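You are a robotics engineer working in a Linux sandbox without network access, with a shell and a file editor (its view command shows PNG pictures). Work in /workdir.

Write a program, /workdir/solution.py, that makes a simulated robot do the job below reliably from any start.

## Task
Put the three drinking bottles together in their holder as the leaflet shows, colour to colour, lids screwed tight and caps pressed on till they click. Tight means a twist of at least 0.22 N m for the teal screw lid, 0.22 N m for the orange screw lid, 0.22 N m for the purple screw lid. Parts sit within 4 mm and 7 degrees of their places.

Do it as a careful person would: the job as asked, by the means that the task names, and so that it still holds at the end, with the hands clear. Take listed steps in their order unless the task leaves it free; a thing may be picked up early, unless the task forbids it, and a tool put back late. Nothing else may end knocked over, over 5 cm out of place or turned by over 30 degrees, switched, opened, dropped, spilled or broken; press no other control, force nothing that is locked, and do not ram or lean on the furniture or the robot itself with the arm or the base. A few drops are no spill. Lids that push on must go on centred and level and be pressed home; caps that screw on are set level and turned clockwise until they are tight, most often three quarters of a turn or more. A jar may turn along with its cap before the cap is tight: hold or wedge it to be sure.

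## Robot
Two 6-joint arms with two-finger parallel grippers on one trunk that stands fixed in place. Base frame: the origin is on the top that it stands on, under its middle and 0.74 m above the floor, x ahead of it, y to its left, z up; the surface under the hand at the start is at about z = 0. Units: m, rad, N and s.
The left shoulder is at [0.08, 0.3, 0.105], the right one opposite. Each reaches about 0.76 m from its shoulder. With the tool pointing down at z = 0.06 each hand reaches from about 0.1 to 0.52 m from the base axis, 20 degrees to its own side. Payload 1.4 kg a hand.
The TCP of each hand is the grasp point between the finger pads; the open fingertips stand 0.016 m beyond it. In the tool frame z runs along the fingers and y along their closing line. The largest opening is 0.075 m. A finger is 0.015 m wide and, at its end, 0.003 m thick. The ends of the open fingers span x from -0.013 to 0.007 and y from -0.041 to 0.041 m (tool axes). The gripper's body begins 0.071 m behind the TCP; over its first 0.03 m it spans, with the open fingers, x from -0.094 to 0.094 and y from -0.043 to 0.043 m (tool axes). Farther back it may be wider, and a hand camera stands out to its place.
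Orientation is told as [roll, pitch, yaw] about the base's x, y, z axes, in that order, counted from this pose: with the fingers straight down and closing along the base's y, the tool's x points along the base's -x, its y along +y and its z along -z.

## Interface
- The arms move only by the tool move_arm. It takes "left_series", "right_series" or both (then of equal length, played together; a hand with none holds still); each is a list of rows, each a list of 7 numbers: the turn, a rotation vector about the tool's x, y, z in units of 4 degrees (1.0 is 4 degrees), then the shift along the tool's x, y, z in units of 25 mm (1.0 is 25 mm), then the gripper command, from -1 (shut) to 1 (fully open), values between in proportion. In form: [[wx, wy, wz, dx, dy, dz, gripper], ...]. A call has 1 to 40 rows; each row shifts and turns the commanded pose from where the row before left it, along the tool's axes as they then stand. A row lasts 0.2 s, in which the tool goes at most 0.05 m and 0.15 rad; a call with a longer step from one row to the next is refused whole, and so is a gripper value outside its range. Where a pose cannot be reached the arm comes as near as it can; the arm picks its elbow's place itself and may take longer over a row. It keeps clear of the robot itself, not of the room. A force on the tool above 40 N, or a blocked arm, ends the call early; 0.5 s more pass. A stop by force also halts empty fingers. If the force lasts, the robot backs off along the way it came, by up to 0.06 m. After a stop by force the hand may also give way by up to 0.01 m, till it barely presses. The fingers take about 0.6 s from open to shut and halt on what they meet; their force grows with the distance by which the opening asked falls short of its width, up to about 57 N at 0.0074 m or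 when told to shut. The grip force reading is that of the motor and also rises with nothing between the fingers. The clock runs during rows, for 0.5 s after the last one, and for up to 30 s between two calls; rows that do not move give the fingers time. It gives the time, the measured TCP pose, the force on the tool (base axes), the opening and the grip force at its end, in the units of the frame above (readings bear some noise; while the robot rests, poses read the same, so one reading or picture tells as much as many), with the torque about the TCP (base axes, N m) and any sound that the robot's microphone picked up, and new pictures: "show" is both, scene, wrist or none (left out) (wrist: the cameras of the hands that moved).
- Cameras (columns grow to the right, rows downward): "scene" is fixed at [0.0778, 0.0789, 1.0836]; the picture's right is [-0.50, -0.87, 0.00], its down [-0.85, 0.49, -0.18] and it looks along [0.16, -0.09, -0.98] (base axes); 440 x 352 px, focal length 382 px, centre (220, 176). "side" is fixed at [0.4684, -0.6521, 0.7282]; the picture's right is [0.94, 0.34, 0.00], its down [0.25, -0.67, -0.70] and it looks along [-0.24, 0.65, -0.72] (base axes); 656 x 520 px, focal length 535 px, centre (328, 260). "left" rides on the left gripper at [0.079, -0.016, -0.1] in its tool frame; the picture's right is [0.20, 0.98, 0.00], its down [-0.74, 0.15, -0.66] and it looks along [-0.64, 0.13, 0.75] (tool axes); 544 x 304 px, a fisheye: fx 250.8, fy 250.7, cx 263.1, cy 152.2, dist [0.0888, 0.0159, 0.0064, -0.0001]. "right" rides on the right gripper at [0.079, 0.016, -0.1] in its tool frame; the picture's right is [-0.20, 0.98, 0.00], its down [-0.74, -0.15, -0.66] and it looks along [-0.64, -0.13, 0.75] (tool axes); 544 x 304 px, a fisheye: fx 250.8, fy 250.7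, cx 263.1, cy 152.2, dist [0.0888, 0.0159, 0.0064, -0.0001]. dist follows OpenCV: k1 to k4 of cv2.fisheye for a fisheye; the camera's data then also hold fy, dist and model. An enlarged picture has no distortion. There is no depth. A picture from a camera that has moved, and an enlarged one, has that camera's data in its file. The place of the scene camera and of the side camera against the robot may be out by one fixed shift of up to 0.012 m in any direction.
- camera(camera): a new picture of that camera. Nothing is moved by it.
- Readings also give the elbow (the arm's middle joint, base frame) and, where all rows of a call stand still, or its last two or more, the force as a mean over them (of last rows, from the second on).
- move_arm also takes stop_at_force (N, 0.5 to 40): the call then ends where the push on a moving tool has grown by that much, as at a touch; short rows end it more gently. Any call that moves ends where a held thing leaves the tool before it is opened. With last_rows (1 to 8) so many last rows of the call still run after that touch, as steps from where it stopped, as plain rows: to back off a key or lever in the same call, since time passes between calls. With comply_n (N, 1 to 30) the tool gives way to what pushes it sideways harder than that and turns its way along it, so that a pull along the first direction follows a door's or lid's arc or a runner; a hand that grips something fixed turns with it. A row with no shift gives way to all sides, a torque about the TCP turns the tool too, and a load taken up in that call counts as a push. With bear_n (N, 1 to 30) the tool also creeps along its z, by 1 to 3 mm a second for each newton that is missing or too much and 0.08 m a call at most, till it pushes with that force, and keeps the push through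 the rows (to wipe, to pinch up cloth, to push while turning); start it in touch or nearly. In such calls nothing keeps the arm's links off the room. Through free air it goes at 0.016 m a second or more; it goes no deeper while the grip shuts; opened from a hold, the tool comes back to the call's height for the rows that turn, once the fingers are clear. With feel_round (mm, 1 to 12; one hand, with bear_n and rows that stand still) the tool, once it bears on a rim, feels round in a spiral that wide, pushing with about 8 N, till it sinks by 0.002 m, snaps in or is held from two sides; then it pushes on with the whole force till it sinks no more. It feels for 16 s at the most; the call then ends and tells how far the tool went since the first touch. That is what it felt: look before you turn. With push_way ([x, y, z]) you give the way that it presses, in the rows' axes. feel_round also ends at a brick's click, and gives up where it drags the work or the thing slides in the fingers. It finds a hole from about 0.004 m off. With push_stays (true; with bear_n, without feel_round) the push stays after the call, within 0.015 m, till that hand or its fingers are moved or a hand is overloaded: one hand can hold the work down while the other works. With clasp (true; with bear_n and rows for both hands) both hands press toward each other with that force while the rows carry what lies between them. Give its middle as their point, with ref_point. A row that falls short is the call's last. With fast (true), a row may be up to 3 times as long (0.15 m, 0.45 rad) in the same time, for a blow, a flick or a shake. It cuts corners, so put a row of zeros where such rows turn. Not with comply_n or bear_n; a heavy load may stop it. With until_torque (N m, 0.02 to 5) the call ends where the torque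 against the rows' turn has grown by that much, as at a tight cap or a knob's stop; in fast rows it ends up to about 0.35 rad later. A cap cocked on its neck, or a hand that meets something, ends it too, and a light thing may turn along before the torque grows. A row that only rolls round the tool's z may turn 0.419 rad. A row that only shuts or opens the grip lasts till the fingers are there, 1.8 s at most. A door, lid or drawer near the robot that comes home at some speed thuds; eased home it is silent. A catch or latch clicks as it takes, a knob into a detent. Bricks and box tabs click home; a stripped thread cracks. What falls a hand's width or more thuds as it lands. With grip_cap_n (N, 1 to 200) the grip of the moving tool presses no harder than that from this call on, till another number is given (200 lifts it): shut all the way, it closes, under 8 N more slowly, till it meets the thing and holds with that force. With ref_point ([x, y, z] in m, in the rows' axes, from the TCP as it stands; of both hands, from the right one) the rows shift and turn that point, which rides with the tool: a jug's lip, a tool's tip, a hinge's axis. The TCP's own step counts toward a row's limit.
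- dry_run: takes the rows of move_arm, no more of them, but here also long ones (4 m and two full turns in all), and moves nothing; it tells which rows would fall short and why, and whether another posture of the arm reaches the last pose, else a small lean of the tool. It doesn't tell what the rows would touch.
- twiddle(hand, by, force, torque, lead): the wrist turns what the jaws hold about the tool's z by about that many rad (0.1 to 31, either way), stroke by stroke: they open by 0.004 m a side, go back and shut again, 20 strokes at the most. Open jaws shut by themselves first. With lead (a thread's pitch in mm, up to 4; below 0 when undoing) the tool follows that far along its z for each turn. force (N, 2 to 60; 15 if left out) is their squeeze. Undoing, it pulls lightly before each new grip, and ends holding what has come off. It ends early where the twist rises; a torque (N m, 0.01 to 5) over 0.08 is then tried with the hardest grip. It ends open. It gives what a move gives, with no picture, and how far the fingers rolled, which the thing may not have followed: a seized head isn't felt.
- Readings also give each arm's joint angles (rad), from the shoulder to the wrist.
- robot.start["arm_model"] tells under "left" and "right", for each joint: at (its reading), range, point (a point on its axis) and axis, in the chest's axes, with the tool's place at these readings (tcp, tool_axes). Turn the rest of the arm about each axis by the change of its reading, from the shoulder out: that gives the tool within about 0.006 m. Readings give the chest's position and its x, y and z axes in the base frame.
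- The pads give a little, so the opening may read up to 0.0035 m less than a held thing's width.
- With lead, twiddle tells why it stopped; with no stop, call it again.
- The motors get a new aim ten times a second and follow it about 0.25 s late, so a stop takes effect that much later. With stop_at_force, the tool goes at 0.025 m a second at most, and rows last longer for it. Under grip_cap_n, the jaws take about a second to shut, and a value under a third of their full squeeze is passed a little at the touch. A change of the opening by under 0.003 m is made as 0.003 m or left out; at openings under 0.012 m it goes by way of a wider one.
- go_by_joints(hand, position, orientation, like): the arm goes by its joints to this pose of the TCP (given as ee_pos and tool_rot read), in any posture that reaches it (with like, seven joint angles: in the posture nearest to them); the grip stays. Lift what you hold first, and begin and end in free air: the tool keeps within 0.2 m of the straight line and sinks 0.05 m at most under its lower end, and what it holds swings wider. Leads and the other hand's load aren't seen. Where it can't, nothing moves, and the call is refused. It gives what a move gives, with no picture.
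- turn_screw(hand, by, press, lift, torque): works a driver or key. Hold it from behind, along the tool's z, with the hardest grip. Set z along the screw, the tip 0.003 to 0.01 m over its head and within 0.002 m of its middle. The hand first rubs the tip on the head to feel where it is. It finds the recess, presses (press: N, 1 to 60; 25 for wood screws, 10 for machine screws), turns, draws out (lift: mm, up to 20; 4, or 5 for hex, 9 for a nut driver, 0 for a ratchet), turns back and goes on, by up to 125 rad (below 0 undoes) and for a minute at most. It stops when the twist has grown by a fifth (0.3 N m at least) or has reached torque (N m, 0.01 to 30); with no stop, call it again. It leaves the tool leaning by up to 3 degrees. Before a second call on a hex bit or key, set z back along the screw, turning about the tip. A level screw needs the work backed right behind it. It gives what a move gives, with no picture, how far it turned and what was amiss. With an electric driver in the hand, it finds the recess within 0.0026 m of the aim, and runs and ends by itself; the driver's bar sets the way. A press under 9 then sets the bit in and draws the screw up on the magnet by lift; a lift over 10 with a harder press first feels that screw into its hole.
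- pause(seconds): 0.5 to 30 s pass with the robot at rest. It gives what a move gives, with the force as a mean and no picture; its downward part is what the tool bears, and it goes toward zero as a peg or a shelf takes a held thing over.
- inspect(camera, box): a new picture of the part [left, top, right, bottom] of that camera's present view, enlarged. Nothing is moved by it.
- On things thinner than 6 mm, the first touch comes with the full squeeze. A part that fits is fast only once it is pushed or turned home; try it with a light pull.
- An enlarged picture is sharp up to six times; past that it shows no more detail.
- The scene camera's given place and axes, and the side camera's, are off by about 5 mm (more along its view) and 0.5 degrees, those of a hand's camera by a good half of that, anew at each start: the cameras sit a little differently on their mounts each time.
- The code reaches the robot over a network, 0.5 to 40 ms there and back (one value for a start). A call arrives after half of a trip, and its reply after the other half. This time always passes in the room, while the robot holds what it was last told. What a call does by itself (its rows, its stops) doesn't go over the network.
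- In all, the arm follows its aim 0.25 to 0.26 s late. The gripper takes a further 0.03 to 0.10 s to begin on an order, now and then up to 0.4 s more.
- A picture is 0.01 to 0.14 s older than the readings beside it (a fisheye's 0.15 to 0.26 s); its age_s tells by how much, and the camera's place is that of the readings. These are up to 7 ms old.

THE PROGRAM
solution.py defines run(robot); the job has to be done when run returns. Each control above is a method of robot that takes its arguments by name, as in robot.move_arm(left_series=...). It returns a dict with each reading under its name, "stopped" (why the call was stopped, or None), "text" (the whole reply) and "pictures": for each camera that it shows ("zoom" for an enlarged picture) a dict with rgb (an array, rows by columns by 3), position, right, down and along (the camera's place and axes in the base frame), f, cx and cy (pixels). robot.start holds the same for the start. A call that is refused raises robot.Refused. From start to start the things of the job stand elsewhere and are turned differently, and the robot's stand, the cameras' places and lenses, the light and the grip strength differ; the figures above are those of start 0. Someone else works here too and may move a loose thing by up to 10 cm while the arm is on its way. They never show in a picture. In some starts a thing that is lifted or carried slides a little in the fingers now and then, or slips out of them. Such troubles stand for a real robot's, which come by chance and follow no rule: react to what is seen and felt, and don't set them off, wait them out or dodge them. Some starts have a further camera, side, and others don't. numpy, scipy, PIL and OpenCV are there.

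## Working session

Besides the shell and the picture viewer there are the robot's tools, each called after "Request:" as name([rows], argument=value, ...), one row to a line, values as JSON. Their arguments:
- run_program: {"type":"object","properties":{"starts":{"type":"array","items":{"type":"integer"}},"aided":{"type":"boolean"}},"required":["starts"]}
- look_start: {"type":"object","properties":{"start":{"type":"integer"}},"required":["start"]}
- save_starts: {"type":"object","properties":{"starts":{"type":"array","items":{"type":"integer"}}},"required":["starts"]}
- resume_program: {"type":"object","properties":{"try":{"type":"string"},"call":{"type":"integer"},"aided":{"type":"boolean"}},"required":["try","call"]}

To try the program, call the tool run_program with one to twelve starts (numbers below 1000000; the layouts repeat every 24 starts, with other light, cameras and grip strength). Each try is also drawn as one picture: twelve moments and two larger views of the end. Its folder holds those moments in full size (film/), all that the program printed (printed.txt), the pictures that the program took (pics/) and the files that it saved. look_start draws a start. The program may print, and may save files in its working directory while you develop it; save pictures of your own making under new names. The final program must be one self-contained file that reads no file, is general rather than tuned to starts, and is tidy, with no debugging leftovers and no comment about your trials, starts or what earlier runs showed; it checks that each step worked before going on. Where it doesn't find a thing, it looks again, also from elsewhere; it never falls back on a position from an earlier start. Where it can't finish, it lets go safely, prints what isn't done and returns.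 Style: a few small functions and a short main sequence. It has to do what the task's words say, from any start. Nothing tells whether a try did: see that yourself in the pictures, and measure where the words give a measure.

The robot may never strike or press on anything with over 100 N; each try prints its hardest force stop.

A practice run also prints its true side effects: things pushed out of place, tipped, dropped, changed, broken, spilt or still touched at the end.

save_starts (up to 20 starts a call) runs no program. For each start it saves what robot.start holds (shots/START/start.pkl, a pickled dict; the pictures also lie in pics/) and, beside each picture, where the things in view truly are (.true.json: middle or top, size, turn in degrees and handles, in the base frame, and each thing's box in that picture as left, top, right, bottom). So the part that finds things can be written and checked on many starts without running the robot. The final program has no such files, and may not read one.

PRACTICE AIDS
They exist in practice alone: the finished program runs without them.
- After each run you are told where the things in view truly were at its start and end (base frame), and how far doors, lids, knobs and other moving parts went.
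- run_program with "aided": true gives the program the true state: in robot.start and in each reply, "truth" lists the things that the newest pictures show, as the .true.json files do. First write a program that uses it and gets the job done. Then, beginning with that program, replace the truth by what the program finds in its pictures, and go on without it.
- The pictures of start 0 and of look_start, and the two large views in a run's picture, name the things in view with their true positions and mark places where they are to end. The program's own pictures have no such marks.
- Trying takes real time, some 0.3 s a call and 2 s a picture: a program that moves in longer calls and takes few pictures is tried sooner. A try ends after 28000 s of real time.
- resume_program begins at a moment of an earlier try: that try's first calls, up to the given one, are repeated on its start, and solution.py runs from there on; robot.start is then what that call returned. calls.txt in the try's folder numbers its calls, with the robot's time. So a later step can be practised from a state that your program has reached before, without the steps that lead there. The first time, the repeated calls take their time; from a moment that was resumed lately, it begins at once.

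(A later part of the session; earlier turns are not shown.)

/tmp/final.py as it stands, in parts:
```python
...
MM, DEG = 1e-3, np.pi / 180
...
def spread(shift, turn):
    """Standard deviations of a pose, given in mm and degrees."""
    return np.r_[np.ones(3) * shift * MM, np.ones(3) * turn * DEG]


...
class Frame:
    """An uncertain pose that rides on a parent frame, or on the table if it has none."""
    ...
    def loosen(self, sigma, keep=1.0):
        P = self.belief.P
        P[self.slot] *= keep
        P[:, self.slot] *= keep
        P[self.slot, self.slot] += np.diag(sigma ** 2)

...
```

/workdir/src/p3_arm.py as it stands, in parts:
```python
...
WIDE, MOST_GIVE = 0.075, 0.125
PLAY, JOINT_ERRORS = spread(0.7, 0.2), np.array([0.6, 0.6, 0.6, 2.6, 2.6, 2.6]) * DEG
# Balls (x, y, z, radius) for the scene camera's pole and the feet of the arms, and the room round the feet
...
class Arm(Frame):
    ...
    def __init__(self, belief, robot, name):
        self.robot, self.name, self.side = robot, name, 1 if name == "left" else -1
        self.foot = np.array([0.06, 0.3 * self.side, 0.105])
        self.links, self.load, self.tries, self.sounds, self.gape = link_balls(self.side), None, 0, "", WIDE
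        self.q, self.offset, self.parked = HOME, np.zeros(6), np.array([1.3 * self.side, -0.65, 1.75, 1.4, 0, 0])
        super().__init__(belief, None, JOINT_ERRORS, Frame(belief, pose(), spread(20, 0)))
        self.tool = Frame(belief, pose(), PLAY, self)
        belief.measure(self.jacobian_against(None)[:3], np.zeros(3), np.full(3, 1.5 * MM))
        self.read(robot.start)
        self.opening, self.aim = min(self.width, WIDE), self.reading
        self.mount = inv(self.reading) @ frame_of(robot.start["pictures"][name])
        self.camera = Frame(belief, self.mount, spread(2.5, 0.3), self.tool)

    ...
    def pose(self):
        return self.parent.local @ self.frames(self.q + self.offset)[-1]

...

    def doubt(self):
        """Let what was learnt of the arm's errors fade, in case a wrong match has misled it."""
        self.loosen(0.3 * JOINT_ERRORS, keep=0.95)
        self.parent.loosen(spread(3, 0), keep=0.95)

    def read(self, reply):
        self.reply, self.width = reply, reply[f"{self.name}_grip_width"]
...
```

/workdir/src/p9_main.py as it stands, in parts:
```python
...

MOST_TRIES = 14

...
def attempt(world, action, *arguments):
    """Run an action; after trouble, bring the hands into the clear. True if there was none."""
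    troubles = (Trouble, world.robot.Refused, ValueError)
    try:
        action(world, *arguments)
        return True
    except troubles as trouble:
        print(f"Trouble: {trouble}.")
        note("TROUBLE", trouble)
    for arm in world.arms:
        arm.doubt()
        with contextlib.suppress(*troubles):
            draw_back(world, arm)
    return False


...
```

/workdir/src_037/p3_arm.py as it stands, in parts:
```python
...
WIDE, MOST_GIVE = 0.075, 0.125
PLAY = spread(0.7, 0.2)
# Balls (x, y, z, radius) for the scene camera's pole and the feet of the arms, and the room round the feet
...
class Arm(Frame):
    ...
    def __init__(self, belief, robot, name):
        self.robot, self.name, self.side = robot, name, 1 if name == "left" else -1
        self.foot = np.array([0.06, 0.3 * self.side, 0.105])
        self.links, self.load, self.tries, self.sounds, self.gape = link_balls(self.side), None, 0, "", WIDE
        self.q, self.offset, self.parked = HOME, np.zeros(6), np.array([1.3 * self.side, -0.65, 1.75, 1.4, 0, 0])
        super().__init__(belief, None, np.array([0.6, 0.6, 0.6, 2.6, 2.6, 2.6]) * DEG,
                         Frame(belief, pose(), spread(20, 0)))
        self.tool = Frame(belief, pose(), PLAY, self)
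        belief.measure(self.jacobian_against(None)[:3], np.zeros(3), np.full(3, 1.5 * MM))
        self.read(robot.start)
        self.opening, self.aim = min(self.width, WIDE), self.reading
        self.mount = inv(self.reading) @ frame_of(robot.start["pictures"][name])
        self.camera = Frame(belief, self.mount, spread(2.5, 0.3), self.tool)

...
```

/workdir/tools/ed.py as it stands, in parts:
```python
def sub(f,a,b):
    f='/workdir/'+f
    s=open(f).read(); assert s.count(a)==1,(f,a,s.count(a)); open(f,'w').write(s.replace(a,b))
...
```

```bash
cd /workdir; cat src/p7_grasp.py src/p6_world.py
```

```text
# ---------------------------------------------------------------------------------------------- grasps

# For each part: the heights on its axis at which it may be held, best first; how far short of the axis
# the TCP may stay; and its least and most width there.
Hold = collections.namedtuple("Hold", "heights short least most")
HOLDS = {"bottle": Hold((0.078, 0.06, 0.04, 0.018, 0.107), (0, 0.007), 0.047, 0.058),
         "basket": Hold((0.066, 0.04), (0, 0.007), 0.0406, 0.0476),
         "lid": Hold((0.021, 0.028, 0.012), (0, 0.007), 0.057, 0.057),
         "straw": Hold((0.145, 0.137, 0.105, 0.06), (0, 0.007, 0.0115), 0.008, 0.014),
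         "cap": Hold((0.023, 0.029, 0.013), (0, 0.007), 0.039, 0.039)}
SPINS = spin(Z, around(48))
STAND_OFF, LIFT = 0.06, 0.06
CAP_PUSH, LID_PUSH = 16, 34


def opening_for(part):
    return HOLDS[part.kind].most + 0.014


def grips_on(arm, part):
    """Poses of the tool in the part's axes, with the fingers across it, and how much each is disliked."""
    hold = HOLDS[part.kind]
    rank, tilt, short = grid(range(len(hold.heights)), np.arange(-180, 180, 10) * DEG, hold.short).T
    grips = slide(Z, np.take(hold.heights, rank.astype(int))) @ spin(Y, np.pi - tilt) @ slide(Z, -short)
    hand = arm.links[-1][1]
    free = (part.shape.distance(carry(grips, hand[:, :3])) - hand[:, 3]).min(1) > 8 * MM
    return grips[free], (((tilt - 30 * DEG) / (60 * DEG)) ** 2 / 2 + 0.3 * rank ** 1.5 + 90 * short)[free]


def lifted(part, T, tool, rise):
    """Tool poses raised straight up. After mishaps, a lying part is rather drawn out along steep fingers."""
    drawn = (tool[..., 2:3, 2] < -0.7) & (part.mishaps > 2) & (abs(T[2, 2]) < 0.5)
    return pose(rise * np.where(drawn, -tool[..., :3, 2], Z)) @ tool


def hold_costs(world, arm, part, T, grips, rise, force=0):
    """For each spin of the part at pose T and each grip, the cost of holding it there and above; inf if that fails.

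    With each mishap of the part, tighter spots are dared, at a high cost.
    """
    daring = min(part.mishaps, 3)
    tool = (T @ SPINS)[:, None] @ grips
    raised = [lifted(part, T, tool, height) for height in (rise / 2, rise)]
    q = arm.joints_for(np.array([tool, tool @ slide(Z, -STAND_OFF), *raised]))
    room, costs = slack(q).min(0), np.full(tool.shape[:2], np.inf)
    floor = np.clip(T[2, 3] + T[2, :3] @ part.shape.middle - resting_height(part.shape, T[2, 2]) + BOARD / 2, 0, BOARD)
    tips = tool[..., 2, 3] + 0.016 * tool[..., 2, 2] - np.abs(tool[..., 2, 1]) * opening_for(part) / 2
    able = (room > 0.03 - 0.02 * daring) & (tips > floor) & (tool[..., 2, 2] < 0.2)
    if able.any():
        gaps = functools.partial(clearance, world, arm, skip=[part], sunk=BOARD - floor)
        gap = in_batches(lambda some: gaps(some, opening_for(part)).min(1), q[:, able].swapaxes(0, 1), 40)
        shut = in_batches(lambda some: gaps(some, HOLDS[part.kind].least), q[0, able], 160)
        cramped = 4 * np.maximum(0, 1 - gap / 0.015) ** 2 + np.maximum(0, 3 - gap / MM) + (tips[able] < BOARD + 3 * MM)
        bent = np.abs(q[0, able, 4:]) @ [0.25, 0.1] + np.maximum(0, 1 - room[able] / 0.15) ** 2
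        give, gap = arm.give(q[0, able], force), np.minimum(gap, shut) / MM
        dared = 200 * np.maximum(0, 0.03 - room[able]) + 4 * np.maximum(0, -2 - gap)
        costs[able] = np.where((gap > -2 - daring) & (give < 1), cramped + bent + dared + give ** 2, np.inf)
    return costs


def seat_costs(world, part, place, arm, grips):
    """The same at a part's place, where the hand's camera or else the scene camera should see it go in."""
    seat, foot, eye = SEATS[part.kind], inv(grips @ arm.mount)[:, :3, 3], world.scene.pose()[:3, 3]
    costs = hold_costs(world, arm, part, place.pose(seat.leave), grips, seat.clear + 0.03 - seat.leave,
                       CAP_PUSH * (part.kind == "cap"))
    end_on = norm((grips @ arm.mount)[:, :2, 3], axis=1) < part.shape.radius + 0.012
    blind = end_on | (np.abs(np.arctan2(foot[:, 1], foot[:, 2])) > 0.55 + part.shape.radius / norm(foot, axis=1))
    costs, blind = costs + 1.5 * end_on, blind & np.isfinite(costs)
    if blind.any():
        centres, radii = arm.balls(arm.joints_for(((place.pose(seat.fit) @ SPINS)[:, None] @ grips)[blind]), 0.02)
        rays = unit(carry(place.pose(seat.fit), 0.02 * radial(around(8))) - eye)
        beside = norm(centres - eye, axis=-1, keepdims=True) ** 2 - ((centres - eye) @ rays.T) ** 2
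        costs[blind] += 3 * (beside < (radii[:, None] + 5 * MM) ** 2).any(1).mean(1)
    return costs


def table_costs(world, part, T, arm, grips):
    return hold_costs(world, arm, part, T, grips, LIFT)


Take = collections.namedtuple("Take", "cost arm grip")


def cheapest(choices, default=(np.inf, None, None)):
    return min(choices, key=lambda choice: choice[0], default=default)


def ways_to_take(world, part, T, asides=(0,)):
    """The costs and grips with which either arm can take a part from a pose; mishaps shuffle them.

    As long as all of them are cramped, the next shift of the hand along the fingers' closing line is tried.
    """
    ways = []
    for aside in asides:
        for arm in world.arms:
            grips, dislike = grips_on(arm, part)
            grips = grips @ slide(Y, aside)
            costs = table_costs(world, part, T, arm, grips)
            costs += dislike + 2 * bool(aside) + min(part.mishaps, 3) * world.random.random(costs.shape[1:])
            able = np.isfinite(costs.min(0))
            if able.any():
                ways.append(Take(costs.min(0)[able], arm, (SPINS[costs.argmin(0)] @ grips)[able]))
        if any(way.cost.min() < 4 for way in ways):
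            break
    return ways


def best_take(ways, end_costs):
    """The cheapest of these ways, given what an arm's grips cost at the other end."""
    totals = [way.cost + end_costs(way.arm, way.grip).min(0) for way in ways]
    return Take(*cheapest((total.min(), way.arm, way.grip[total.argmin()]) for way, total in zip(ways, totals)))


def stopovers(world, part):
    """Poses on the bare table in which a part may be put down, how far it would fall, and the fear that it rolls."""
    (cells, room), random = world.bare, np.random.default_rng(part.mishaps)
    near = (cells[:, 0] > 0.1) & (cells[:, 0] < 0.5) & (np.abs(cells[:, 1]) < 0.5) & (room > 0.025)
    for cell in random.permutation(cells[near])[:400]:
        lean = random.choice({"basket": (0, 86), "straw": (90,)}.get(part.kind, (0, 90))) * DEG
        fall = random.choice((0, 0.016)) if part.mishaps else 0
        T = pose(cell + (resting_height(part.shape, np.cos(lean)) - BOARD / 2) * Z) \
            @ spin(Z, random.uniform(0, 2 * np.pi)) @ spin(Y, lean) @ pose(-part.shape.middle)
        hull = carry(T, part.shape.hull()[:, :3])
        beneath = cdist(carry(T, np.outer((0, 0.5, 1), Z * part.shape.height))[:, :2], cells[:, :2]).argmin(1)
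        if room[beneath].min() > 0.02 and all(t.shape.bulk(carry(inv(t.pose()), hull)).min() > 0.02
                                              for t in world.obstacles() if t is not part):
            yield T, fall, (lean > 0) * (8 if part.kind in ("lid", "cap") else 2) + 400 * fall


def plan_stopover(world, part, ways, place):
    """A stopover from which a part can go on to its place, if it has one: the cost, the first take and the pose."""
    best, tried = (np.inf, None, None), 0
    for T, fall, fear in stopovers(world, part):
        take = best_take(ways, functools.partial(table_costs, world, part, slide(Z, fall) @ T))
        cost = take.cost + fear
        if cost + 1 < best[0]:
            if place:
                cost += best_take(ways_to_take(world, part, T), functools.partial(seat_costs, world, part, place)).cost
            best = cheapest([best, (cost, take, slide(Z, fall) @ T)])
        tried += 1 + 4 * np.isfinite(best[0])
        if tried > 150:
            break
    return best


def plan_stroke(world, lid):
    """The arm, and the tool's poses in the bottle's axes, for the best clockwise stroke on a lid."""
    grips = slide(Z, SEATS["lid"].height + 0.026) @ spin(Y, np.pi - np.arange(0, 41, 5) * DEG)
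    best = (0, None, None)
    for arm in world.arms:
        worth = np.maximum(1 - hold_costs(world, arm, lid, lid.parent.pose(), grips, 0, LID_PUSH) / 2.5, -100)
        runs = np.cumsum([np.roll(worth, k, 0) for k in range(26)], 0)
        length, first, grip = np.unravel_index(runs.argmax(), runs.shape)
        if length >= 3 and runs.max() > best[0]:
            best = runs.max(), arm, SPINS[first - np.arange(length + 1)] @ grips[grip]
    if best[1] is None:
        raise Trouble(f"no room to turn the {lid.name}")
    return best[1:]


# ---------------------------------------------------------------------------------------------- the world

BOARD, OVER_ALL = 0.008, 0.17
SURE, LOST = 0.28, -0.05


class World:
    """The robot and all that is known of the table."""

    def __init__(self, robot):
        self.robot, self.belief, self.random = robot, Belief(), np.random.default_rng(0)
        self.arms = [Arm(self.belief, robot, name) for name in ("left", "right")]
        self.scene = Frame(self.belief, frame_of(robot.start["pictures"]["scene"]), spread(8, 0.5))
        self.holder, self.fixtures = Thing(self.belief, "holder"), []
        self.parts = {kind: [Thing(self.belief, kind, None if kind in ("basket", "straw") else colour)
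                             for colour in COLOURS] for kind in SEATS}
        self.places, before = {}, [None] * len(COLOURS)
        for kind, seat in SEATS.items():
            seats = self.parts.get(seat.on, [self.holder] * len(COLOURS))
            self.places[kind] = before = [Place(kind, *each) for each in zip(COLOURS, seats, before)]
        self.needed = [self.holder, *itertools.chain(*self.parts.values())]
        self.things = self.needed + [Thing(self.belief, "cup") for _ in COLOURS]
        self.table = np.array([[-0.04, -0.7], [0.72, 0.85]])
        self.floor, self.walls, self.shelf = OVER_ALL, np.array([0.5, 0.5]), np.array([1, 0, 2])

    def other(self, arm):
        return self.arms[arm is self.arms[0]]

    def obstacles(self):
        return [thing for thing in self.things if thing.found] + self.fixtures

    def overview(self):
        """The scene camera's picture, put together from nine enlarged ones."""
        first = self.robot.start["pictures"]["scene"]
        height, width = first["rgb"].shape[:2]
        tiles = [[self.robot.inspect(camera="scene", box=[j * width / 3, i * height / 3, (j + 1) * width / 3,
                                                          (i + 1) * height / 3])["pictures"]["zoom"]["rgb"]
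                  for j in range(3)] for i in range(3)]
        rgb = np.vstack([np.hstack([cv2.resize(tile, (width, height)) for tile in row]) for row in tiles])
        return View(self, {"rgb": rgb, **{k: 3 * first[k] for k in ("f", "cx", "cy")}}, self.scene, pose())

    def wide_view(self, arm):
        picture = self.robot.camera(camera=arm.name)["pictures"][arm.name]
        return View(self, picture, arm.camera, inv(arm.reading @ arm.mount) @ frame_of(picture))

    def close_view(self, arm, points):
        """A picture enlarged round some points, from a hand's camera or, with no arm, from the scene camera."""
        name, camera = (arm.name, arm.camera) if arm else ("scene", self.scene)
        whole = View(self, self.robot.start["pictures"][name], camera, pose())
        pixels = np.clip(whole.pixels(points), 0, whole.size)
        half = np.clip(np.ptp(pixels, axis=0).max() / 2 + 15, 45, 150) * np.ones(2) if arm else whole.size / 12
        middle = np.clip((pixels.max(0) + pixels.min(0)) / 2, half, whole.size - half)
        picture = self.robot.inspect(camera=name, box=np.r_[middle - half, middle + half].tolist())["pictures"]["zoom"]
        return View(self, picture, camera, inv(arm.reading @ arm.mount) @ frame_of(picture) if arm else pose())

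    def follow_things(self, view, first=()):
        """Track the known things in a picture, and return how well each of them shows."""
        rest = sorted((t for t in self.things if t not in first), key=lambda t: t.paint in ("white", "dark"))
        return {t: track(view, t, suppositions=t.suppositions() * (t in first)) for t in [*first, *rest] if t.found}

    def drop_doubtful(self):
        for thing in self.things:
            thing.found = thing.found and (thing.trust > LOST or thing.parent is not None)

    def take_in(self, view):
        """Track the known things in a picture and search it for the missing ones."""
        self.follow_things(view)
        self.drop_doubtful()
        if not all(thing.found for thing in self.needed):
            search(view, [self.holder])
            self.mark_out()
            for paint in (*COLOURS, "white", "dark"):
                search(view, [thing for thing in self.things if thing.paint == paint])

    def look_closely(self, arm, thing):
        """How well a thing shows in a close view from a hand's camera or, with no arm, from the scene camera."""
        return self.follow_things(self.close_view(arm, thing.hull()), [thing]).get(thing)

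    def look_at(self, arm, things, points):
        """How well things show in close views: to the hand's camera or, out of its sight, to the scene camera."""
        near = self.follow_things(self.close_view(arm, points), things)
        far = self.follow_things(self.close_view(None, points), [t for t in things if not near.get(t)])
        return {t: (far if near.get(t) is None else near).get(t) or 0 for t in things}

    def look_round(self, arm, part):
        """Search the hand's whole picture for a part that is not where it was; its old place stays in doubt."""
        before, part.found = part.local, part.parent is not None
        self.take_in(self.wide_view(arm))
        if part.parent or not part.found:
            part.local, part.found = before, True
            part.doubt()

    def lose(self, part):
        """Forget where a part is; it may have fallen, lie in any way and have nudged others."""
        part.attach(None)
        part.found, part.mishaps = False, part.mishaps + 1
        self.jolt_loose(5)

    def jolt_loose(self, size):
        for thing in self.things:
            if not thing.parent:
                thing.jolt(min(size, 1) if thing.kind == "sleeve" else size)

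    def mark_out(self):
        """The workplace is laid out round the holder: the table, the walls, the shelf's edge and the fixtures."""
        if self.holder.found and not self.fixtures:
            x, y, _ = self.holder.middle()
            self.table = np.array([[-0.04, y - 0.57], [x + 0.38, y + 0.6]])
            self.walls, self.shelf = np.array([x + 0.39, y + 0.6]), np.array([x + 0.155, 0, 0.81])
            for kind, T in (("leaflet", pose([x + 0.284, y, 0.126]) @ spin(Y, -59.6 * DEG)),
                            ("next bench", pose([x + 0.05, y - 0.76, 0])),
                            ("next job", pose([x + 0.01, y - 0.83, 0]))):
                self.fixtures.append(Thing(self.belief, kind))
                self.fixtures[-1].local = T


def locate_cameras(world):
    """Find where each hand's camera sits on its mount, by the outline of the open fingers."""
    fingers = Thing(world.belief, "fingers")
    for arm in world.arms:
        fingers.reset(pose(), spread(0.2, 0.1), arm.tool)
        view = View(world, world.robot.start["pictures"][arm.name], arm.camera, pose())
        view.balls = POSTS
        track(view, fingers, least=0.5)


def park(world, *arms):
    for arm in arms:
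        travel(world, arm, arm.parked)


def move_to_see(world, points, weights):
    """Bring the camera of either hand to where it sees most of these weighted points; returns that arm."""
    choices = []
    for arm in world.arms:
        q = world.random.uniform([-1.9, -0.8, 0.6, 0, -1.1, -1.6], [1.9, 1.3, 2.7, 1.45, 1.1, 1.6], (2500, 6))
        eyes = arm.tool_at(q) @ arm.mount
        q, eyes = (a[(eyes[:, 2, 2] < -0.35) & (eyes[:, 2, 3] > OVER_ALL + 0.04)] for a in (q, eyes))
        x, y, z = np.moveaxis(carry(inv(eyes), points), -1, 0)
        distance = np.sqrt(x * x + y * y + z * z)
        steep = eyes[:, 2, 3, None] / distance
        worth = weights * (np.abs(x) < 0.8 * z) * (np.abs(y + 0.25 * z) < 0.27 * z) \
            * np.exp(-((distance - 0.3) / 0.25) ** 2 - ((steep - 0.75) / 0.25) ** 2)
        best = np.argsort(-worth.sum(1))[:40]
        other = world.other(arm)
        balls = np.vstack([POSTS, np.c_[other.balls(other.parked, WIDE)]])
        for k in best[clearance(world, arm, q[best], arm.width, arm.carried()) > 0.02][:12]:
            seen = in_sight(world, eyes[k, :3, 3], points, balls)
            choices.append((worth[k] @ seen * (1 - 0.04 * norm(q[k] - arm.q)), arm, q[k]))
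    for _, arm, q in sorted(choices, key=lambda choice: -choice[0]):
        with contextlib.suppress(Trouble):
            park(world, world.other(arm))
            travel(world, arm, q)
            return arm
    raise Trouble("no place to look from")


def move_to_face(world, thing):
    return move_to_see(world, thing.middle()[None] + thing.shape.reach * Z, 1)


def examine(world, thing):
    """Look closely at a thing from above and, if doubt remains, with a hand's camera. Search if it does not show."""
    thing.looks += 1
    far = world.look_closely(None, thing)
    if far and thing.trust >= SURE and not thing.mishaps:
        return
    arm = move_to_face(world, thing)
    near = world.look_closely(arm, thing)
    world.drop_doubtful()
    if thing.mishaps and near == 0:
        thing.found = False
        world.take_in(world.wide_view(arm))
    if not thing.found or not (far or near):
        park(world, *world.arms)
        world.take_in(world.overview())


def survey(world):
    """Look, from above and then with the hands' cameras, until the place of every part is sure."""
    park(world, *world.arms)
    world.jolt_loose(1)
    world.floor, view = OVER_ALL, world.overview()
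    world.take_in(view)
    world.bare = bare_table(view)
    cells = grid(*(np.arange(a, b, 0.02) for a, b in zip(*world.table)), [0.03])
    unseen = 1 - 0.8 * view.shows(cells)
    for look in range(30):
        for thing in world.needed:
            thing.mishaps += look == 15 and not thing.found
        doubtful = [t for t in world.needed if t.found and t.trust < SURE and t.looks < 3 and not t.parent]
        if doubtful:
            examine(world, min(doubtful, key=lambda t: t.trust))
        elif not all(thing.found for thing in world.needed):
            view = world.wide_view(move_to_see(world, cells, unseen))
            world.take_in(view)
            unseen *= 1 - 0.8 * view.shows(cells) * (norm(cells - view.eye, axis=1) < 0.55)
        else:
            break
    park(world, *world.arms)
    world.floor = BOARD


def bare_table(view):
    """Points on the table, each with the radius within which the picture shows no board or other thing."""
    xs, ys = (np.arange(a, b, 0.01) for a, b in zip(*view.world.table))
    cells = grid(xs, ys, [0])
    plain = view.shows(cells) & (view.sample(view.paints["white"], view.pixels(cells)) > 250)
    room = cv2.distanceTransform(np.pad(plain.reshape(len(xs), -1), 1).astype(np.uint8), cv2.DIST_L2, 5)
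    return cells, 0.01 * room[1:-1, 1:-1].ravel()
```

```bash
cd /workdir; cat src/p4_vision.py
```

```text
# ---------------------------------------------------------------------------------------------- seeing

PAINTS = {"teal": ((160, 0.25, 0.04), (200, 1, 9)), "orange": ((5, 0.5, 0.06), (31, 1, 9)),
          "purple": ((250, 0.22, 0.04), (300, 1, 9)), "wood": ((20, 0.18, 0.2), (45, 0.6, 9)),
          "white": ((0, 0, 0.45), (360, 0.25, 9)), "dark": ((0, 0, 0), (360, 0.6, 0.6))}


def contrast(a, b):
    """Product of two colour differences, in which hue counts more than brightness."""
    grey_a, grey_b = a.mean(-1), b.mean(-1)
    return 3 * (a * b).sum(-1) - 8 * grey_a * grey_b


class View:
    """A picture, the camera frame that took it, and the arms as they stood."""

    def __init__(self, world, picture, camera, offset):
        self.world, self.camera, self.offset = world, camera, offset
        self.rgb, self.lens = picture["rgb"], picture.get("dist")
        self.focal = np.array([picture["f"], picture.get("fy", picture["f"])])
        self.centre = np.array([picture["cx"], picture["cy"]]) - 0.5
        self.size = np.array(self.rgb.shape[1::-1])
        self.image = cv2.GaussianBlur(self.rgb.astype(np.float32), (0, 0), 0.7)
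        self.refresh()

    def refresh(self):
        self.pose = self.camera.pose() @ self.offset
        self.eye, self.inverse = self.pose[:3, 3], inv(self.pose)
        balls = np.vstack([arm.screen() for arm in self.world.arms] + [POSTS])
        self.balls = balls[norm(balls[:, :3] - self.eye, axis=1) > 0.055]
        self.doubt = self.camera.jacobian() @ self.world.belief.P @ self.camera.jacobian().T

    def own_covariance(self, T):
        """The camera's share in the doubt about where a thing at pose T will show."""
        return adjoint(inv(T)) @ self.doubt @ adjoint(inv(T)).T

    def pixels(self, points):
        ahead = carry(self.inverse, points)
        if self.lens is None:
            return ahead[..., :2] / np.maximum(ahead[..., 2:], MM) * self.focal + self.centre
        off = angle_between(ahead, Z)[..., None]
        return unit(ahead[..., :2]) * off * np.polyval([*self.lens[::-1], 1], off ** 2) * self.focal + self.centre

    def pixel_size(self, point):
        return norm(point - self.eye) / self.focal[0]

    def shows(self, points, but=None):
        """Which points lie in the picture with nothing known in front of them."""
        pixels = self.pixels(points)
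        seen = np.all((pixels > 3) & (pixels < self.size - 4), axis=1)
        seen[seen] = in_batches(lambda some: in_sight(self.world, self.eye, some, self.balls, but), points[seen], 3000)
        return seen

    def outline(self, thing, T, spacing):
        """The thing's edges at pose T: their points, pixels, normals and groups, and which of them show."""
        points, directions, groups = thing.shape.edges(carry(inv(T), self.eye[None])[0], spacing)
        pixels = self.pixels(carry(T, points))
        along = unit(self.pixels(carry(T, points + directions * 1e-4)) - pixels)
        return points, pixels, along[:, ::-1] * [1, -1], groups, self.shows(carry(T, points), thing)

    def marks(self, thing, T):
        """For each of the thing's paints, the pixels at which it should show."""
        eye = carry(inv(T), self.eye[None])[0]
        for paint, marks in thing.shape.marks.items():
            marks = carry(T, marks[~thing.shape.hides(marks, eye)])
            marks = marks[self.shows(marks, thing)]
            if len(marks) > 3:
                yield paint or thing.paint, self.pixels(marks)

    def sample(self, layer, pixels):
        at = pixels.astype(np.float32).reshape(len(pixels), -1, 2)
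        values = cv2.remap(layer, at[..., 0], at[..., 1], cv2.INTER_LINEAR, borderMode=cv2.BORDER_REPLICATE)
        return values.reshape(pixels.shape[:-1] + layer.shape[2:])

    def paints(self):
        _, saturation, value = cv2.split(cv2.cvtColor(self.image[::4, ::4].copy(), cv2.COLOR_RGB2HSV))
        pale = saturation <= max(0.4, np.percentile(saturation, 20))
        white = np.median(self.image[::4, ::4][pale & (value >= np.percentile(value[pale], 75))], 0)
        hsv = cv2.cvtColor(self.image / (white + 1), cv2.COLOR_RGB2HSV)
        return {name: cv2.inRange(hsv, *limits) for name, limits in PAINTS.items()}

    def grain(self):
        """Edge strength, and its direction as cosine and sine of the doubled angle."""
        dx, dy = (cv2.Sobel(self.image, -1, *order) / (4 * self.image.mean(-1, keepdims=True) + 100)
                  for order in ((1, 0), (0, 1)))
        xx, xy, yy = contrast(dx, dx), contrast(dx, dy), contrast(dy, dy)
        return np.array([xx + yy, xx - yy, 2 * xy]) / (xx + yy + 0.012)

    def nearest_edges(self, pixels, normals, sigma):
        """For each pixel, how far along its normal the likeliest edge lies, and how clear that is."""
        offsets = np.arange(-int(2 * sigma) - 2, int(2 * sigma) + 2.1, 0.5)
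        line = pixels[:, None] + normals[:, None] * offsets[:, None]
        colours = sum(self.sample(self.image, line + k * normals[:, None, ::-1] * [1, -1]) for k in (-1, 0, 1)) / 3
        change, offsets = colours[:, 4:] - colours[:, :-4], offsets[2:-2]
        slope = np.sqrt(np.maximum(contrast(change, change), 1e-6))
        relative = slope / ((colours[:, 4:] + colours[:, :-4]).mean(-1) / 2 + 25)
        clear = relative ** 2 / (relative ** 2 + 0.07 ** 2) * np.sqrt(slope / slope.max(1, keepdims=True))
        before, here, after = slope[:, :-2], slope[:, 1:-1], slope[:, 2:]
        clear, offsets = clear[:, 1:-1] * (here >= before) * (here > after), offsets[1:-1]
        best = np.arange(len(pixels)), (clear * np.exp(-0.5 * (offsets / sigma) ** 2)).argmax(1)
        vertex = 0.25 * (before - after)[best] / np.minimum((before + after - 2 * here)[best], -1e-6)
        return offsets[best[1]] + np.clip(vertex, -0.5, 0.5), clear[best]


def in_sight(world, eye, points, balls, but=None):
    """Which points neither the arms, the shelf nor a known thing hide from the eye."""
    things = [thing for thing in world.obstacles() if thing is not but]
    bounds = np.vstack([*((*thing.middle(), thing.shape.reach) for thing in things), balls + [0, 0, 0, 1.5 * MM]])
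    along = unit(points - eye) @ (bounds[:, :3] - eye).T
    passes = ((bounds[:, :3] - eye) ** 2).sum(1) - along ** 2 < bounds[:, 3] ** 2
    seen = ~(passes & (along > 0) & (along < norm(points - eye, axis=1)[:, None]))[:, len(things):].any(1)
    if eye[2] > world.shelf[2]:
        seen &= np.cross(world.shelf - eye, points - eye)[:, 1] > 0
    for thing, near in zip(things, passes.T):
        near = near & seen
        if near.any():
            T = inv(thing.pose())
            seen[near] = ~thing.shape.hides(carry(T, points[near]), carry(T, eye[None])[0])
    return seen


class Fit:
    """A thing's outline fitted to a picture, starting near a pose whose covariance is given."""

    def __init__(self, view, thing, start, covariance, step):
        self.thing, self.start, self.step, self.quality, self.surprise = thing, start, step, 0, np.inf
        size = view.pixel_size(carry(start, thing.shape.middle[None])[0])
        finest = max(1, 0.3 * MM / size)
        prior = inv(covariance + np.diag(spread(0.2, 0.2) ** 2))
        for sigma in finest * np.array([4, 3, 2.2, 1.6, 1.2, 1, 1]):
            self.pose = stepped(start, self.step)
            spacing = max(3 * size, thing.shape.reach / 60, MM)
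            points, pixels, normals, groups, seen = view.outline(thing, self.pose, spacing)
            self.share = seen.mean()
            if seen.sum() < 20:
                return
            points, pixels, normals, groups = points[seen], pixels[seen], normals[seen], groups[seen]
            moved = view.pixels(carry(self.pose, points + 1e-5 * np.eye(3)[:, None])) - pixels
            J = (moved * normals).sum(-1).T * 1e5
            J = np.c_[J, np.cross(points, J)]
            gaps, clear = view.nearest_edges(pixels, normals, sigma)
            gaps, members = gaps + J @ self.step, groups[:, None] == np.unique(groups)
            for k in range(4):
                weights = clear / (1 + ((gaps - J @ self.step) / (sigma * (0.7 if k else 2))) ** 2) ** 2
                weights /= (0.7 * sigma) ** 2
                shared = (J * weights[:, None]).T @ members
                bias = shared / (weights @ members + (0.3 * finest) ** -2)
                self.information = (J * weights[:, None]).T @ J - bias @ shared.T
                self.pull = J.T @ (weights * gaps) - bias @ ((weights * gaps) @ members)
                self.step = solve(self.information + prior, self.pull)
        self.pose, self.surprise = stepped(start, self.step), np.sqrt(self.step @ prior @ self.step)
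        self.edges = np.mean(clear * np.exp(-0.5 * ((gaps - J @ self.step) / finest) ** 2))
        self.painted = min((view.sample(view.paints[paint], marks).mean() / 255
                            for paint, marks in view.marks(thing, self.pose)), default=0.6)
        self.quality = self.edges * min(1, 0.3 + self.painted) * len(gaps) / (len(gaps) + 5)
        if thing.kind == "basket":
            self.quality = self.edges * len(gaps) / (len(gaps) + 5) * slotted(view, thing, self.pose)


def slotted(view, basket, T):
    """A factor for a basket's fit: over 1 if the 18 slots show in its wall, under 1 if they do not."""
    eye = carry(inv(T), view.eye[None])[0]
    height, angle = grid((0.025, 0.031, 0.045, 0.051), np.arange(-55, 56, 2.5) * DEG + np.arctan2(eye[1], eye[0])).T
    wall = 0.0203 * radial(angle) + height[:, None] * Z
    seen = ~basket.shape.hides(wall, eye) & view.shows(carry(T, wall), basket)
    if seen.mean() < 0.25:
        return 0.85
    pixels = view.pixels(carry(T @ spin(Z, np.array([-10, 0, 10]) * DEG), wall[seen]))
    before, here, after = np.log(view.sample(view.image, pixels).mean(-1) + 10)
    ripple = np.clip(here - (before + after) / 2, -0.3, 0.3)
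    return 0.5 + abs(np.mean(ripple * np.exp(18j * angle[seen]))) / np.sqrt(np.mean(ripple ** 2) / 2 + 0.012 ** 2)


def slide_over(view, thing, start, covariance, layers):
    """Slide the thing's outline over the picture; for its best places, the score, the step there and the pixel."""
    middle = thing.shape.middle
    size = view.pixel_size(carry(start, middle[None])[0])
    _, pixels, normals, _, seen = view.outline(thing, start, max(3 * size, thing.shape.reach / 14))
    if seen.sum() < 10:
        return []
    centre, *nudged = view.pixels(carry(stepped(start, np.vstack([np.zeros(6), 1e-5 * np.eye(6)])), middle[None]))
    H = (np.vstack(nudged) - centre).T * 1e5
    scatter = H @ covariance @ H.T + 4 * np.eye(2)
    stride = max(1, int(0.8 * MM / size))
    span = np.minimum(3 * np.sqrt(np.diag(scatter)) / stride, 90).astype(int)
    x, y = normals[seen].T / np.sqrt(seen.sum() + 0.3 * (~seen).sum())
    probes = [("cosine", pixels[seen], x * x - y * y), ("sine", pixels[seen], 2 * x * y)]
    probes += [(paint, marks, np.full(len(marks), 0.3 / len(marks) / len(thing.shape.marks)))
               for paint, marks in view.marks(thing, start)]
    score, window = np.zeros(2 * span[::-1] + 1, np.float32), (2 * span + 1).tolist()
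    for name, places, weights in probes:
        layer = layers(name, stride)
        for place, weight in zip(((places + 0.5) / stride - 0.5).tolist(), weights.tolist()):
            cv2.scaleAdd(cv2.getRectSubPix(layer, window, place), weight, score, score)
    shifts = grid(*(np.arange(-n, n + 1) * stride for n in span))
    score = score.T - 0.004 * (shifts @ inv(scatter) * shifts).sum(1).reshape(window)
    peaks = np.flatnonzero((score == cv2.dilate(score, np.ones((5, 5), np.uint8))) & (score > 0.2))
    return [(score.flat[k], covariance @ H.T @ solve(scatter, shifts[k]), pixels[seen].mean(0) + shifts[k])
            for k in peaks[np.argsort(-score.flat[peaks])[:4]]]


def best_fits(view, thing, starts, count, elsewhere=0, unexplained=1):
    """Fits from the starts (poses with their covariances) that match best and, while none is good, some elsewhere."""
    @functools.cache
    def layers(name, stride):
        grain = {"cosine": view.grain[1], "sine": view.grain[2]}
        layer = grain[name] * stride ** 0.5 if name in grain else view.paints[name] / np.float32(255)
        layer = cv2.resize(layer * unexplained, None, fx=1 / stride, fy=1 / stride, interpolation=cv2.INTER_AREA)
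        return cv2.GaussianBlur(layer, (0, 0), 1.2)

    slid = sorted(((*peak, rank, start) for start in starts
                   for rank, peak in enumerate(slide_over(view, thing, *start, layers))), key=lambda s: -s[0])
    best = [(step, spot, start) for _, step, spot, rank, start in slid if rank == 0][:count]
    fits, spots = [Fit(view, thing, *start, step) for step, _, start in best], [spot for _, spot, _ in best]
    for _, step, spot, _, start in slid:
        apart = cdist([spot], spots).min() > max(3, 2 * MM / view.pixel_size(thing.middle()))
        if apart and len(fits) < len(best) + elsewhere and max(fit.quality for fit in fits) < 0.55:
            fits.append(Fit(view, thing, *start, step))
            spots.append(spot)
    return fits


def learn(view, thing, fit):
    """Update the belief by a fit; a poor one counts for less, and so does a distance told from few pixels."""
    slack = spread(0.15, 0.25) * (1 + 400 * max(0, 0.56 - fit.quality) ** 2)
    sight = carry(inv(fit.pose), view.eye[None])[0] - thing.shape.middle
    depth = np.r_[sight, 0, 0, 0] * view.pixel_size(thing.middle()) / thing.shape.reach
    soften = inv(np.eye(6) + fit.information @ (np.diag(slack ** 2) + np.outer(depth, depth)))
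    pull = fit.pull + fit.information @ (step_between(thing.pose(), fit.pose) - fit.step)
    view.world.belief.update(thing.jacobian_against(view.camera), soften @ fit.information, soften @ pull)
    view.refresh()


def refit(view, thing, share):
    """The best fit near where a thing is believed to be, and not on another of its kind.

    It is also tried leaning, nearer and farther.
    """
    start, middle, H = thing.pose(), thing.shape.middle, thing.jacobian_against(view.camera)
    covariance, sight = H @ view.world.belief.P @ H.T, carry(inv(start), view.eye[None])[0] - middle
    nearer = np.r_[sight, np.cross(middle, sight)] / (sight @ sight) * thing.shape.reach / (1.2 * MM)
    ways = [covariance @ h / np.sqrt(h @ covariance @ h) for h in (nearer, *np.eye(6)[3:5] / (3 * DEG))
            if h @ covariance @ h > 1]
    steps = [np.zeros(6)] + [way * size for way in ways for size in (-2, -1, 1, 2)]
    fits = best_fits(view, thing, [(stepped(start, step), covariance) for step in steps], 1 + len(ways), 5)
    twins = [other.middle() for other in view.world.obstacles() if other.kind == thing.kind and other is not thing]
    fits = [fit for fit in fits if fit.surprise < 6 and fit.share > 0.6 * share
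            and all(norm(carry(fit.pose, middle[None]) - twin) > 0.03 for twin in twins)]
    return max(fits, key=lambda fit: fit.quality - 0.025 * fit.surprise, default=None)


def far_fetched(view, thing, fit, evidence):
    """Whether a fit lies too far beside a thing on the table for how well it matches, as on a look-alike."""
    leap = norm(np.cross(carry(fit.pose, thing.shape.middle[None]) - thing.middle(), unit(thing.middle() - view.eye)))
    held = thing.parent and not isinstance(thing.parent, Thing)
    return not held and leap > 4 * MM and evidence < min(12 * leap - 0.1, 0.11)


def track(view, thing, least=0.35, suppositions=()):
    """Fit a known thing, weigh the trust in it and let the belief learn from it.

    Returns the fit's quality: 0 if the thing is not where it should be, None if too little of it is in sight to tell.
    While the fit is not good, the suppositions are tried; one is kept if it makes the fit clearly better.
    """
    belief, size = view.world.belief, view.pixel_size(thing.middle())
    share = view.outline(thing, thing.pose(), thing.shape.reach / 10)[-1].mean()
    if share < (0.07 if thing.kind == "holder" else 0.15) or size > min(thing.shape.radius / 4, 2.5 * MM):
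        return None
    best, kept = refit(view, thing, share), (belief.P.copy(), thing.local)
    quality = best.quality if best else 0
    for suppose, gain in suppositions:
        if quality < 0.66:
            suppose()
            fit = refit(view, thing, share)
            if fit and fit.quality > max(quality + gain, 0.54):
                best, quality, kept = fit, fit.quality, (belief.P.copy(), thing.local)
    (belief.P, thing.local), evidence = kept, quality - (0.52 if thing.kind == "basket" else 0.45)
    thing.fit = best
    detail = 1 if evidence > 0 else min(1, thing.shape.radius / size / 20)
    thing.trust = min(thing.trust + evidence * detail * min(1, 1.5 * share), 0.45)
    if quality < least or far_fetched(view, thing, best, evidence):
        return 0 if share > 0.4 else None
    learn(view, thing, best)
    return quality


def resting_poses(thing, spot):
    """Poses in which the thing may rest round a spot; after a mishap it may also lean or stand on its head."""
    shape = thing.shape
    if thing.kind == "holder":
        turn, aside = grid(np.arange(-28, 29, 4) * DEG, (-0.07, 0, 0.07)).T
        return pose([*spot, 0]) @ spin(Z, turn) @ slide(Y, aside)
    leans = {"bottle": (0, 90), "basket": (0, 90), "lid": (0, 18), "cap": (0, 18)}.get(thing.kind, (0,))
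    if thing.mishaps:
        leans = (0, 76, 90, 104) if thing.kind == "straw" else (0, 20, 42, 66, 90, 115, 140, 162, 180)
    count = 48 if thing.kind == "straw" else 20
    turn, lean = np.array([(turn, lean) for lean in np.array(leans) * DEG
                           for turn in around(max(1, round(count * np.sin(lean))))]).T
    middle = pose([*spot, 0]) @ slide(Z, resting_height(shape, np.cos(lean)))
    return middle @ spin(Z, turn) @ spin(Y, lean) @ pose(-shape.middle)


def resting_height(shape, upright):
    """Height of the middle of a round part at rest, half a board over the table; upright is its axis' z."""
    lowest = np.multiply.outer(np.sqrt(1 - np.minimum(upright ** 2, 1)), shape.corners[:, 0]) \
        - np.multiply.outer(upright, shape.corners[:, 1] - shape.height / 2)
    return 4 * MM + lowest.max(-1)


def unexplained_part(view):
    """A mask of the pixels that neither the arms nor a known thing cover."""
    mask = np.ones(view.size[::-1], np.uint8)
    for thing in view.world.things:
        if thing.found and thing.paint != "dark" and isinstance(thing.shape, Turned):
            pixels = view.pixels(thing.hull())
            hull = cv2.convexHull(np.clip(pixels, -3000, 3000).astype(np.int32))
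            rim = 3 + int(8 * MM / view.pixel_size(thing.middle()))
            cv2.polylines(cv2.fillConvexPoly(mask, hull, 0), [hull], True, 0, rim)
    for *centre, radius in view.balls[carry(view.inverse, view.balls[:, :3])[:, 2] > 0.05]:
        size = (radius + 0.012 * norm(centre - view.eye)) / view.pixel_size(centre)
        cv2.circle(mask, np.clip(view.pixels(np.array([centre]))[0], -3000, 3000).astype(int), int(size), 0, -1)
    return mask.astype(np.float32)


def likely_spots(view, thing, unexplained, count):
    """Places on the table where unexplained edges and the thing's colour come together."""
    low, high = view.world.table
    xs, ys = (np.arange(a, b, 5 * MM) for a, b in zip(low, high))
    paint = cv2.dilate(view.paints[thing.paint], np.ones((5, 5), np.uint8)) / np.float32(255)
    busy = cv2.GaussianBlur(paint * (view.grain[0] + 0.3 * bool(thing.colour)) * unexplained, (0, 0), 2)
    heights = {"bottle": (0.03, 0.06), "basket": (0.03, 0.06)}.get(thing.kind, (0.03,))
    if thing.kind == "straw":
        heights = (0.01,) if thing.shape is SHAPES["straw"] else (0.06, 0.08, 0.1, 0.12, 0.14)
    cells = grid(xs, ys, heights)
    heat = view.sample(busy, view.pixels(cells).reshape(len(xs), -1, 2)).ravel()
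    heat[heat > 0.05] *= view.shows(cells[heat > 0.05])
    heat, cells = heat.reshape(-1, len(heights)).mean(1), grid(xs, ys)
    width = min(thing.shape.reach, 1.5 * thing.shape.radius) / 0.01
    heat = cv2.GaussianBlur(heat.reshape(len(xs), -1), (0, 0), width, borderType=cv2.BORDER_CONSTANT)
    peaks = np.flatnonzero((heat == cv2.dilate(heat, np.ones((7, 7), np.uint8))) & (heat > 0.03))
    return cells[peaks[np.argsort(-heat.ravel()[peaks])][:count]]


def resting_covariance(thing, T):
    """How far a thing at rest may be from one of its resting poses, in its own axes."""
    wander = min(7 + thing.shape.reach * 100, 20)
    upright = T[2, 2] > 0.97 and thing.shape.middle[2] > 0.02
    lean = 1.5 if upright or thing.kind == "straw" and abs(T[2, 2]) < 0.1 else 6
    height, turn = (0.3, [0.2, 0.2, 3]) if thing.kind == "holder" else (4, lean)
    sigma = spread([wander, wander, height], turn)
    A = adjoint(inv(T) @ pose(carry(T, thing.shape.middle[None])[0]))
    return A * sigma ** 2 @ A.T


def fits_at_rest(view, thing, poses, count, unexplained):
    starts = [(T, resting_covariance(thing, T) + view.own_covariance(T)) for T in poses]
    return best_fits(view, thing, starts, count, unexplained=unexplained)


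def search(view, things):
    """Look for missing things in a picture; where several would fit one place, the best fit takes it."""
    if all(thing.found for thing in things):
        return
    unexplained, fits = unexplained_part(view), []
    missing = sorted((thing for thing in things if not thing.found), key=lambda thing: thing.mishaps)
    for thing in {(thing.name, thing.shape): thing for thing in missing}.values():
        for spot in likely_spots(view, thing, unexplained, 14 if thing.kind in ("basket", "straw", "cup") else 4):
            found = fits_at_rest(view, thing, resting_poses(thing, spot), 8 if thing.mishaps else 3, unexplained)
            ends_swapped = [fit.pose @ slide(Z, 2 * thing.shape.middle[2]) @ DOWN for fit in found
                            if fit.quality > 0.35 and abs(fit.pose[2, 2]) < (0.97 if thing.mishaps else 0.5)]
            fits += found + fits_at_rest(view, thing, ends_swapped, 3, unexplained)
    view.fits = fits
    for fit in sorted((f for f in fits if f.quality > 0.35 and f.share > 0.35), key=likelihood, reverse=True):
        alike = [t for t in things if (t.name, t.shape) == (fit.thing.name, fit.thing.shape)]
        thing, T = next((t for t in alike if not t.found), None), set_down(fit, view.eye)
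        if thing and has_room(view, thing, T, unexplained):
            thing.reset(T, spread(0, 0))
            view.world.belief.P[thing.slot, thing.slot] = resting_covariance(thing, T)
            thing.trust, thing.looks = 0, 0
            thing.found = bool(track(view, thing, least=0.57 if thing.kind == "basket" else 0.5))
            thing.trust = min(thing.trust, 0.1 if thing.mishaps else 1)
            unexplained = unexplained_part(view)


def likelihood(fit):
    """A fit is likelier the better it matches and the more of it shows; things seldom come to rest leaning."""
    return fit.quality * fit.share ** 0.3 * (1 - 0.15 * np.sin(2 * angle_between(fit.pose[:3, 2], Z)) ** 2)


def set_down(fit, eye):
    """The fitted pose, slid along the line of sight till the thing rests on the table or a board."""
    middle, start = (carry(T, fit.thing.shape.middle[None])[0] for T in (fit.pose, fit.start))
    rest = resting_height(fit.thing.shape, fit.pose[2, 2]) if isinstance(fit.thing.shape, Turned) else start[2]
    return pose((middle - eye) * (rest - middle[2]) / (middle - eye)[2]) @ fit.pose


def has_room(view, thing, T, unexplained):
    """Whether a thing at T keeps out of the known ones, and out of their part of the picture."""
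    _, pixels, _, _, seen = view.outline(thing, T, thing.shape.reach / 10)
    middle = carry(T, thing.shape.middle[None])
    others = [t for t in view.world.obstacles() if not t.rides_on(thing) and {t.kind, thing.kind} != {"basket", "cup"}]
    apart = np.all(cdist(middle, POSTS[:, :3]) > POSTS[:, 3] + 0.7 * thing.shape.radius) and all(
        other.shape.bulk(carry(inv(other.pose()), middle)) > 0.4 * thing.shape.radius for other in others)
    return apart and seen.mean() > 0.35 and view.sample(unexplained, pixels[seen]).mean() > 0.5
```

```bash
cd /workdir; export OMP_NUM_THREADS=1; PYTHONPATH=tools python - <<'EOF'
from ed import *
sub('src/p3_arm.py', '''PLAY, JOINT_ERRORS = spread(0.7, 0.2), np.array([0.6, 0.6, 0.6, 2.6, 2.6, 2.6]) * DEG''', '''PLAY = spread(0.7, 0.2)''')
sub('src/p3_arm.py', '''        super().__init__(belief, None, JOINT_ERRORS, Frame(belief, pose(), spread(20, 0)))''',
'''        super().__init__(belief, None, np.array([0.6, 0.6, 0.6, 2.6, 2.6, 2.6]) * DEG,
                         Frame(belief, pose(), spread(20, 0)))''')
sub('src/p3_arm.py', '''    def doubt(self):
        """Let what was learnt of the arm's errors fade, in case a wrong match has misled it."""
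        self.loosen(0.3 * JOINT_ERRORS, keep=0.95)
        self.parent.loosen(spread(3, 0), keep=0.95)

''', '')
sub('src/p9_main.py', '''        arm.doubt()
''', '')
sub('src/p9_main.py', 'MOST_TRIES = 14', 'MOST_TRIES = 24')
EOF
diff -r src src_036; rm -rf src_039; cp -r src src_039; python tools/final.py; cp solution.py final_039.py; python tools/unused.py solution.py; diff final_036.py final_039.py; tail -40 solution.py; head -30 solution.py
```

```text
diff -r src/p3_arm.py src_036/p3_arm.py
134,138d133
<     def screen(self):
<         """Balls for all that the arm hides as it stands, with the wide housing of its elbow."""
<         housing = carry(self.frames(self.q + self.offset)[2], grid([-55], (-32, 32), (0, 45)) * MM)
<         return np.vstack([np.c_[self.balls(self.q, self.width)], np.c_[housing, np.full(4, 0.038)]])
< 
diff -r src/p4_vision.py src_036/p4_vision.py
30c30
<         balls = np.vstack([arm.screen() for arm in self.world.arms] + [POSTS])
---
>         balls = np.vstack([np.c_[arm.balls(arm.q, arm.width)] for arm in self.world.arms] + [POSTS])
255,261d254
< def far_fetched(view, thing, fit, evidence):
<     """Whether a fit lies too far beside a thing on the table for how well it matches, as on a look-alike."""
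<     leap = norm(np.cross(carry(fit.pose, thing.shape.middle[None]) - thing.middle(), unit(thing.middle() - view.eye)))
<     held = thing.parent and not isinstance(thing.parent, Thing)
<     return not held and leap > 4 * MM and evidence < min(12 * leap - 0.1, 0.11)
< 
< 
284c277
<     if quality < least or far_fetched(view, thing, best, evidence):
---
>     if quality < least:
diff -r src/p9_main.py src_036/p9_main.py
5c5
< MOST_TRIES = 24
---
> MOST_TRIES = 14
unused ['_']
undefined set()
536a537,541
>     def screen(self):
>         """Balls for all that the arm hides as it stands, with the wide housing of its elbow."""
>         housing = carry(self.frames(self.q + self.offset)[2], grid([-55], (-32, 32), (0, 45)) * MM)
>         return np.vstack([np.c_[self.balls(self.q, self.width)], np.c_[housing, np.full(4, 0.038)]])
> 
646c651
<         balls = np.vstack([np.c_[arm.balls(arm.q, arm.width)] for arm in self.world.arms] + [POSTS])
---
>         balls = np.vstack([arm.screen() for arm in self.world.arms] + [POSTS])
870a876,882
> def far_fetched(view, thing, fit, evidence):
>     """Whether a fit lies too far beside a thing on the table for how well it matches, as on a look-alike."""
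>     leap = norm(np.cross(carry(fit.pose, thing.shape.middle[None]) - thing.middle(), unit(thing.middle() - view.eye)))
>     held = thing.parent and not isinstance(thing.parent, Thing)
>     return not held and leap > 4 * MM and evidence < min(12 * leap - 0.1, 0.11)
> 
> 
892c904
<     if quality < least:
---
>     if quality < least or far_fetched(view, thing, best, evidence):
1757c1769
< MOST_TRIES = 14
---
> MOST_TRIES = 24
    try:
        action(world, *arguments)
        return True
    except troubles as trouble:
        print(f"Trouble: {trouble}.")
    for arm in world.arms:
        with contextlib.suppress(*troubles):
            draw_back(world, arm)
    return False


def clear_hands(world):
    for arm in world.arms:
        if arm.load:
            set_aside(world, arm, None)
    park(world, *world.arms)


def unfold(world):
    for arm in world.arms:
        stops = [arm.q, arm.q - 0.6 * np.eye(6)[1], arm.parked * [0, 1, 1, 1, 1, 1], arm.parked]
        arm.follow(np.vstack([arm.sweep(a, b, 0.04) for a, b in zip(stops, stops[1:])]))


def assemble(world):
    """Go through the leaflet's steps; a second round takes up what could not be done at first."""
    for kind, places in 2 * list(world.places.items()):
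        for _ in range(MOST_TRIES):
            if any(place.is_open() for place in places):
                attempt(world, advance, kind, [place for place in places if place.is_open()])
        any(attempt(world, clear_hands) for _ in range(3))
    undone = [place.name for places in world.places.values() for place in places if not place.done]
    print("Not done: " + ", ".join(undone) if undone else "All three bottles are put together.")


def run(robot):
    world = World(robot)
    locate_cameras(world)
    unfold(world)
    assemble(world)
"""Put three drinking bottles together in their holder.

Outline models of the parts are fitted to the pictures. One Kalman filter keeps the places of the parts
together with the errors of the arms and cameras, so every look also calibrates the robot. Grasps and paths
are searched against that model, and every step is looked at before the next one begins.
Units are m, rad and N; poses are 4 x 4 matrices, and a part's z axis runs from its foot to its top.
"""
import collections
import contextlib
import functools
import itertools

import cv2
import numpy as np
from numpy.linalg import inv, norm, solve
from scipy.sparse.csgraph import dijkstra
from scipy.spatial.distance import cdist
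from scipy.spatial.transform import Rotation

X, Y, Z = np.eye(3)
MM, DEG = 1e-3, np.pi / 180


class Trouble(Exception):
    """A step did not work out; the caller looks again and tries anew."""


# ---------------------------------------------------------------------------------------------- geometry

def unit(v):
```

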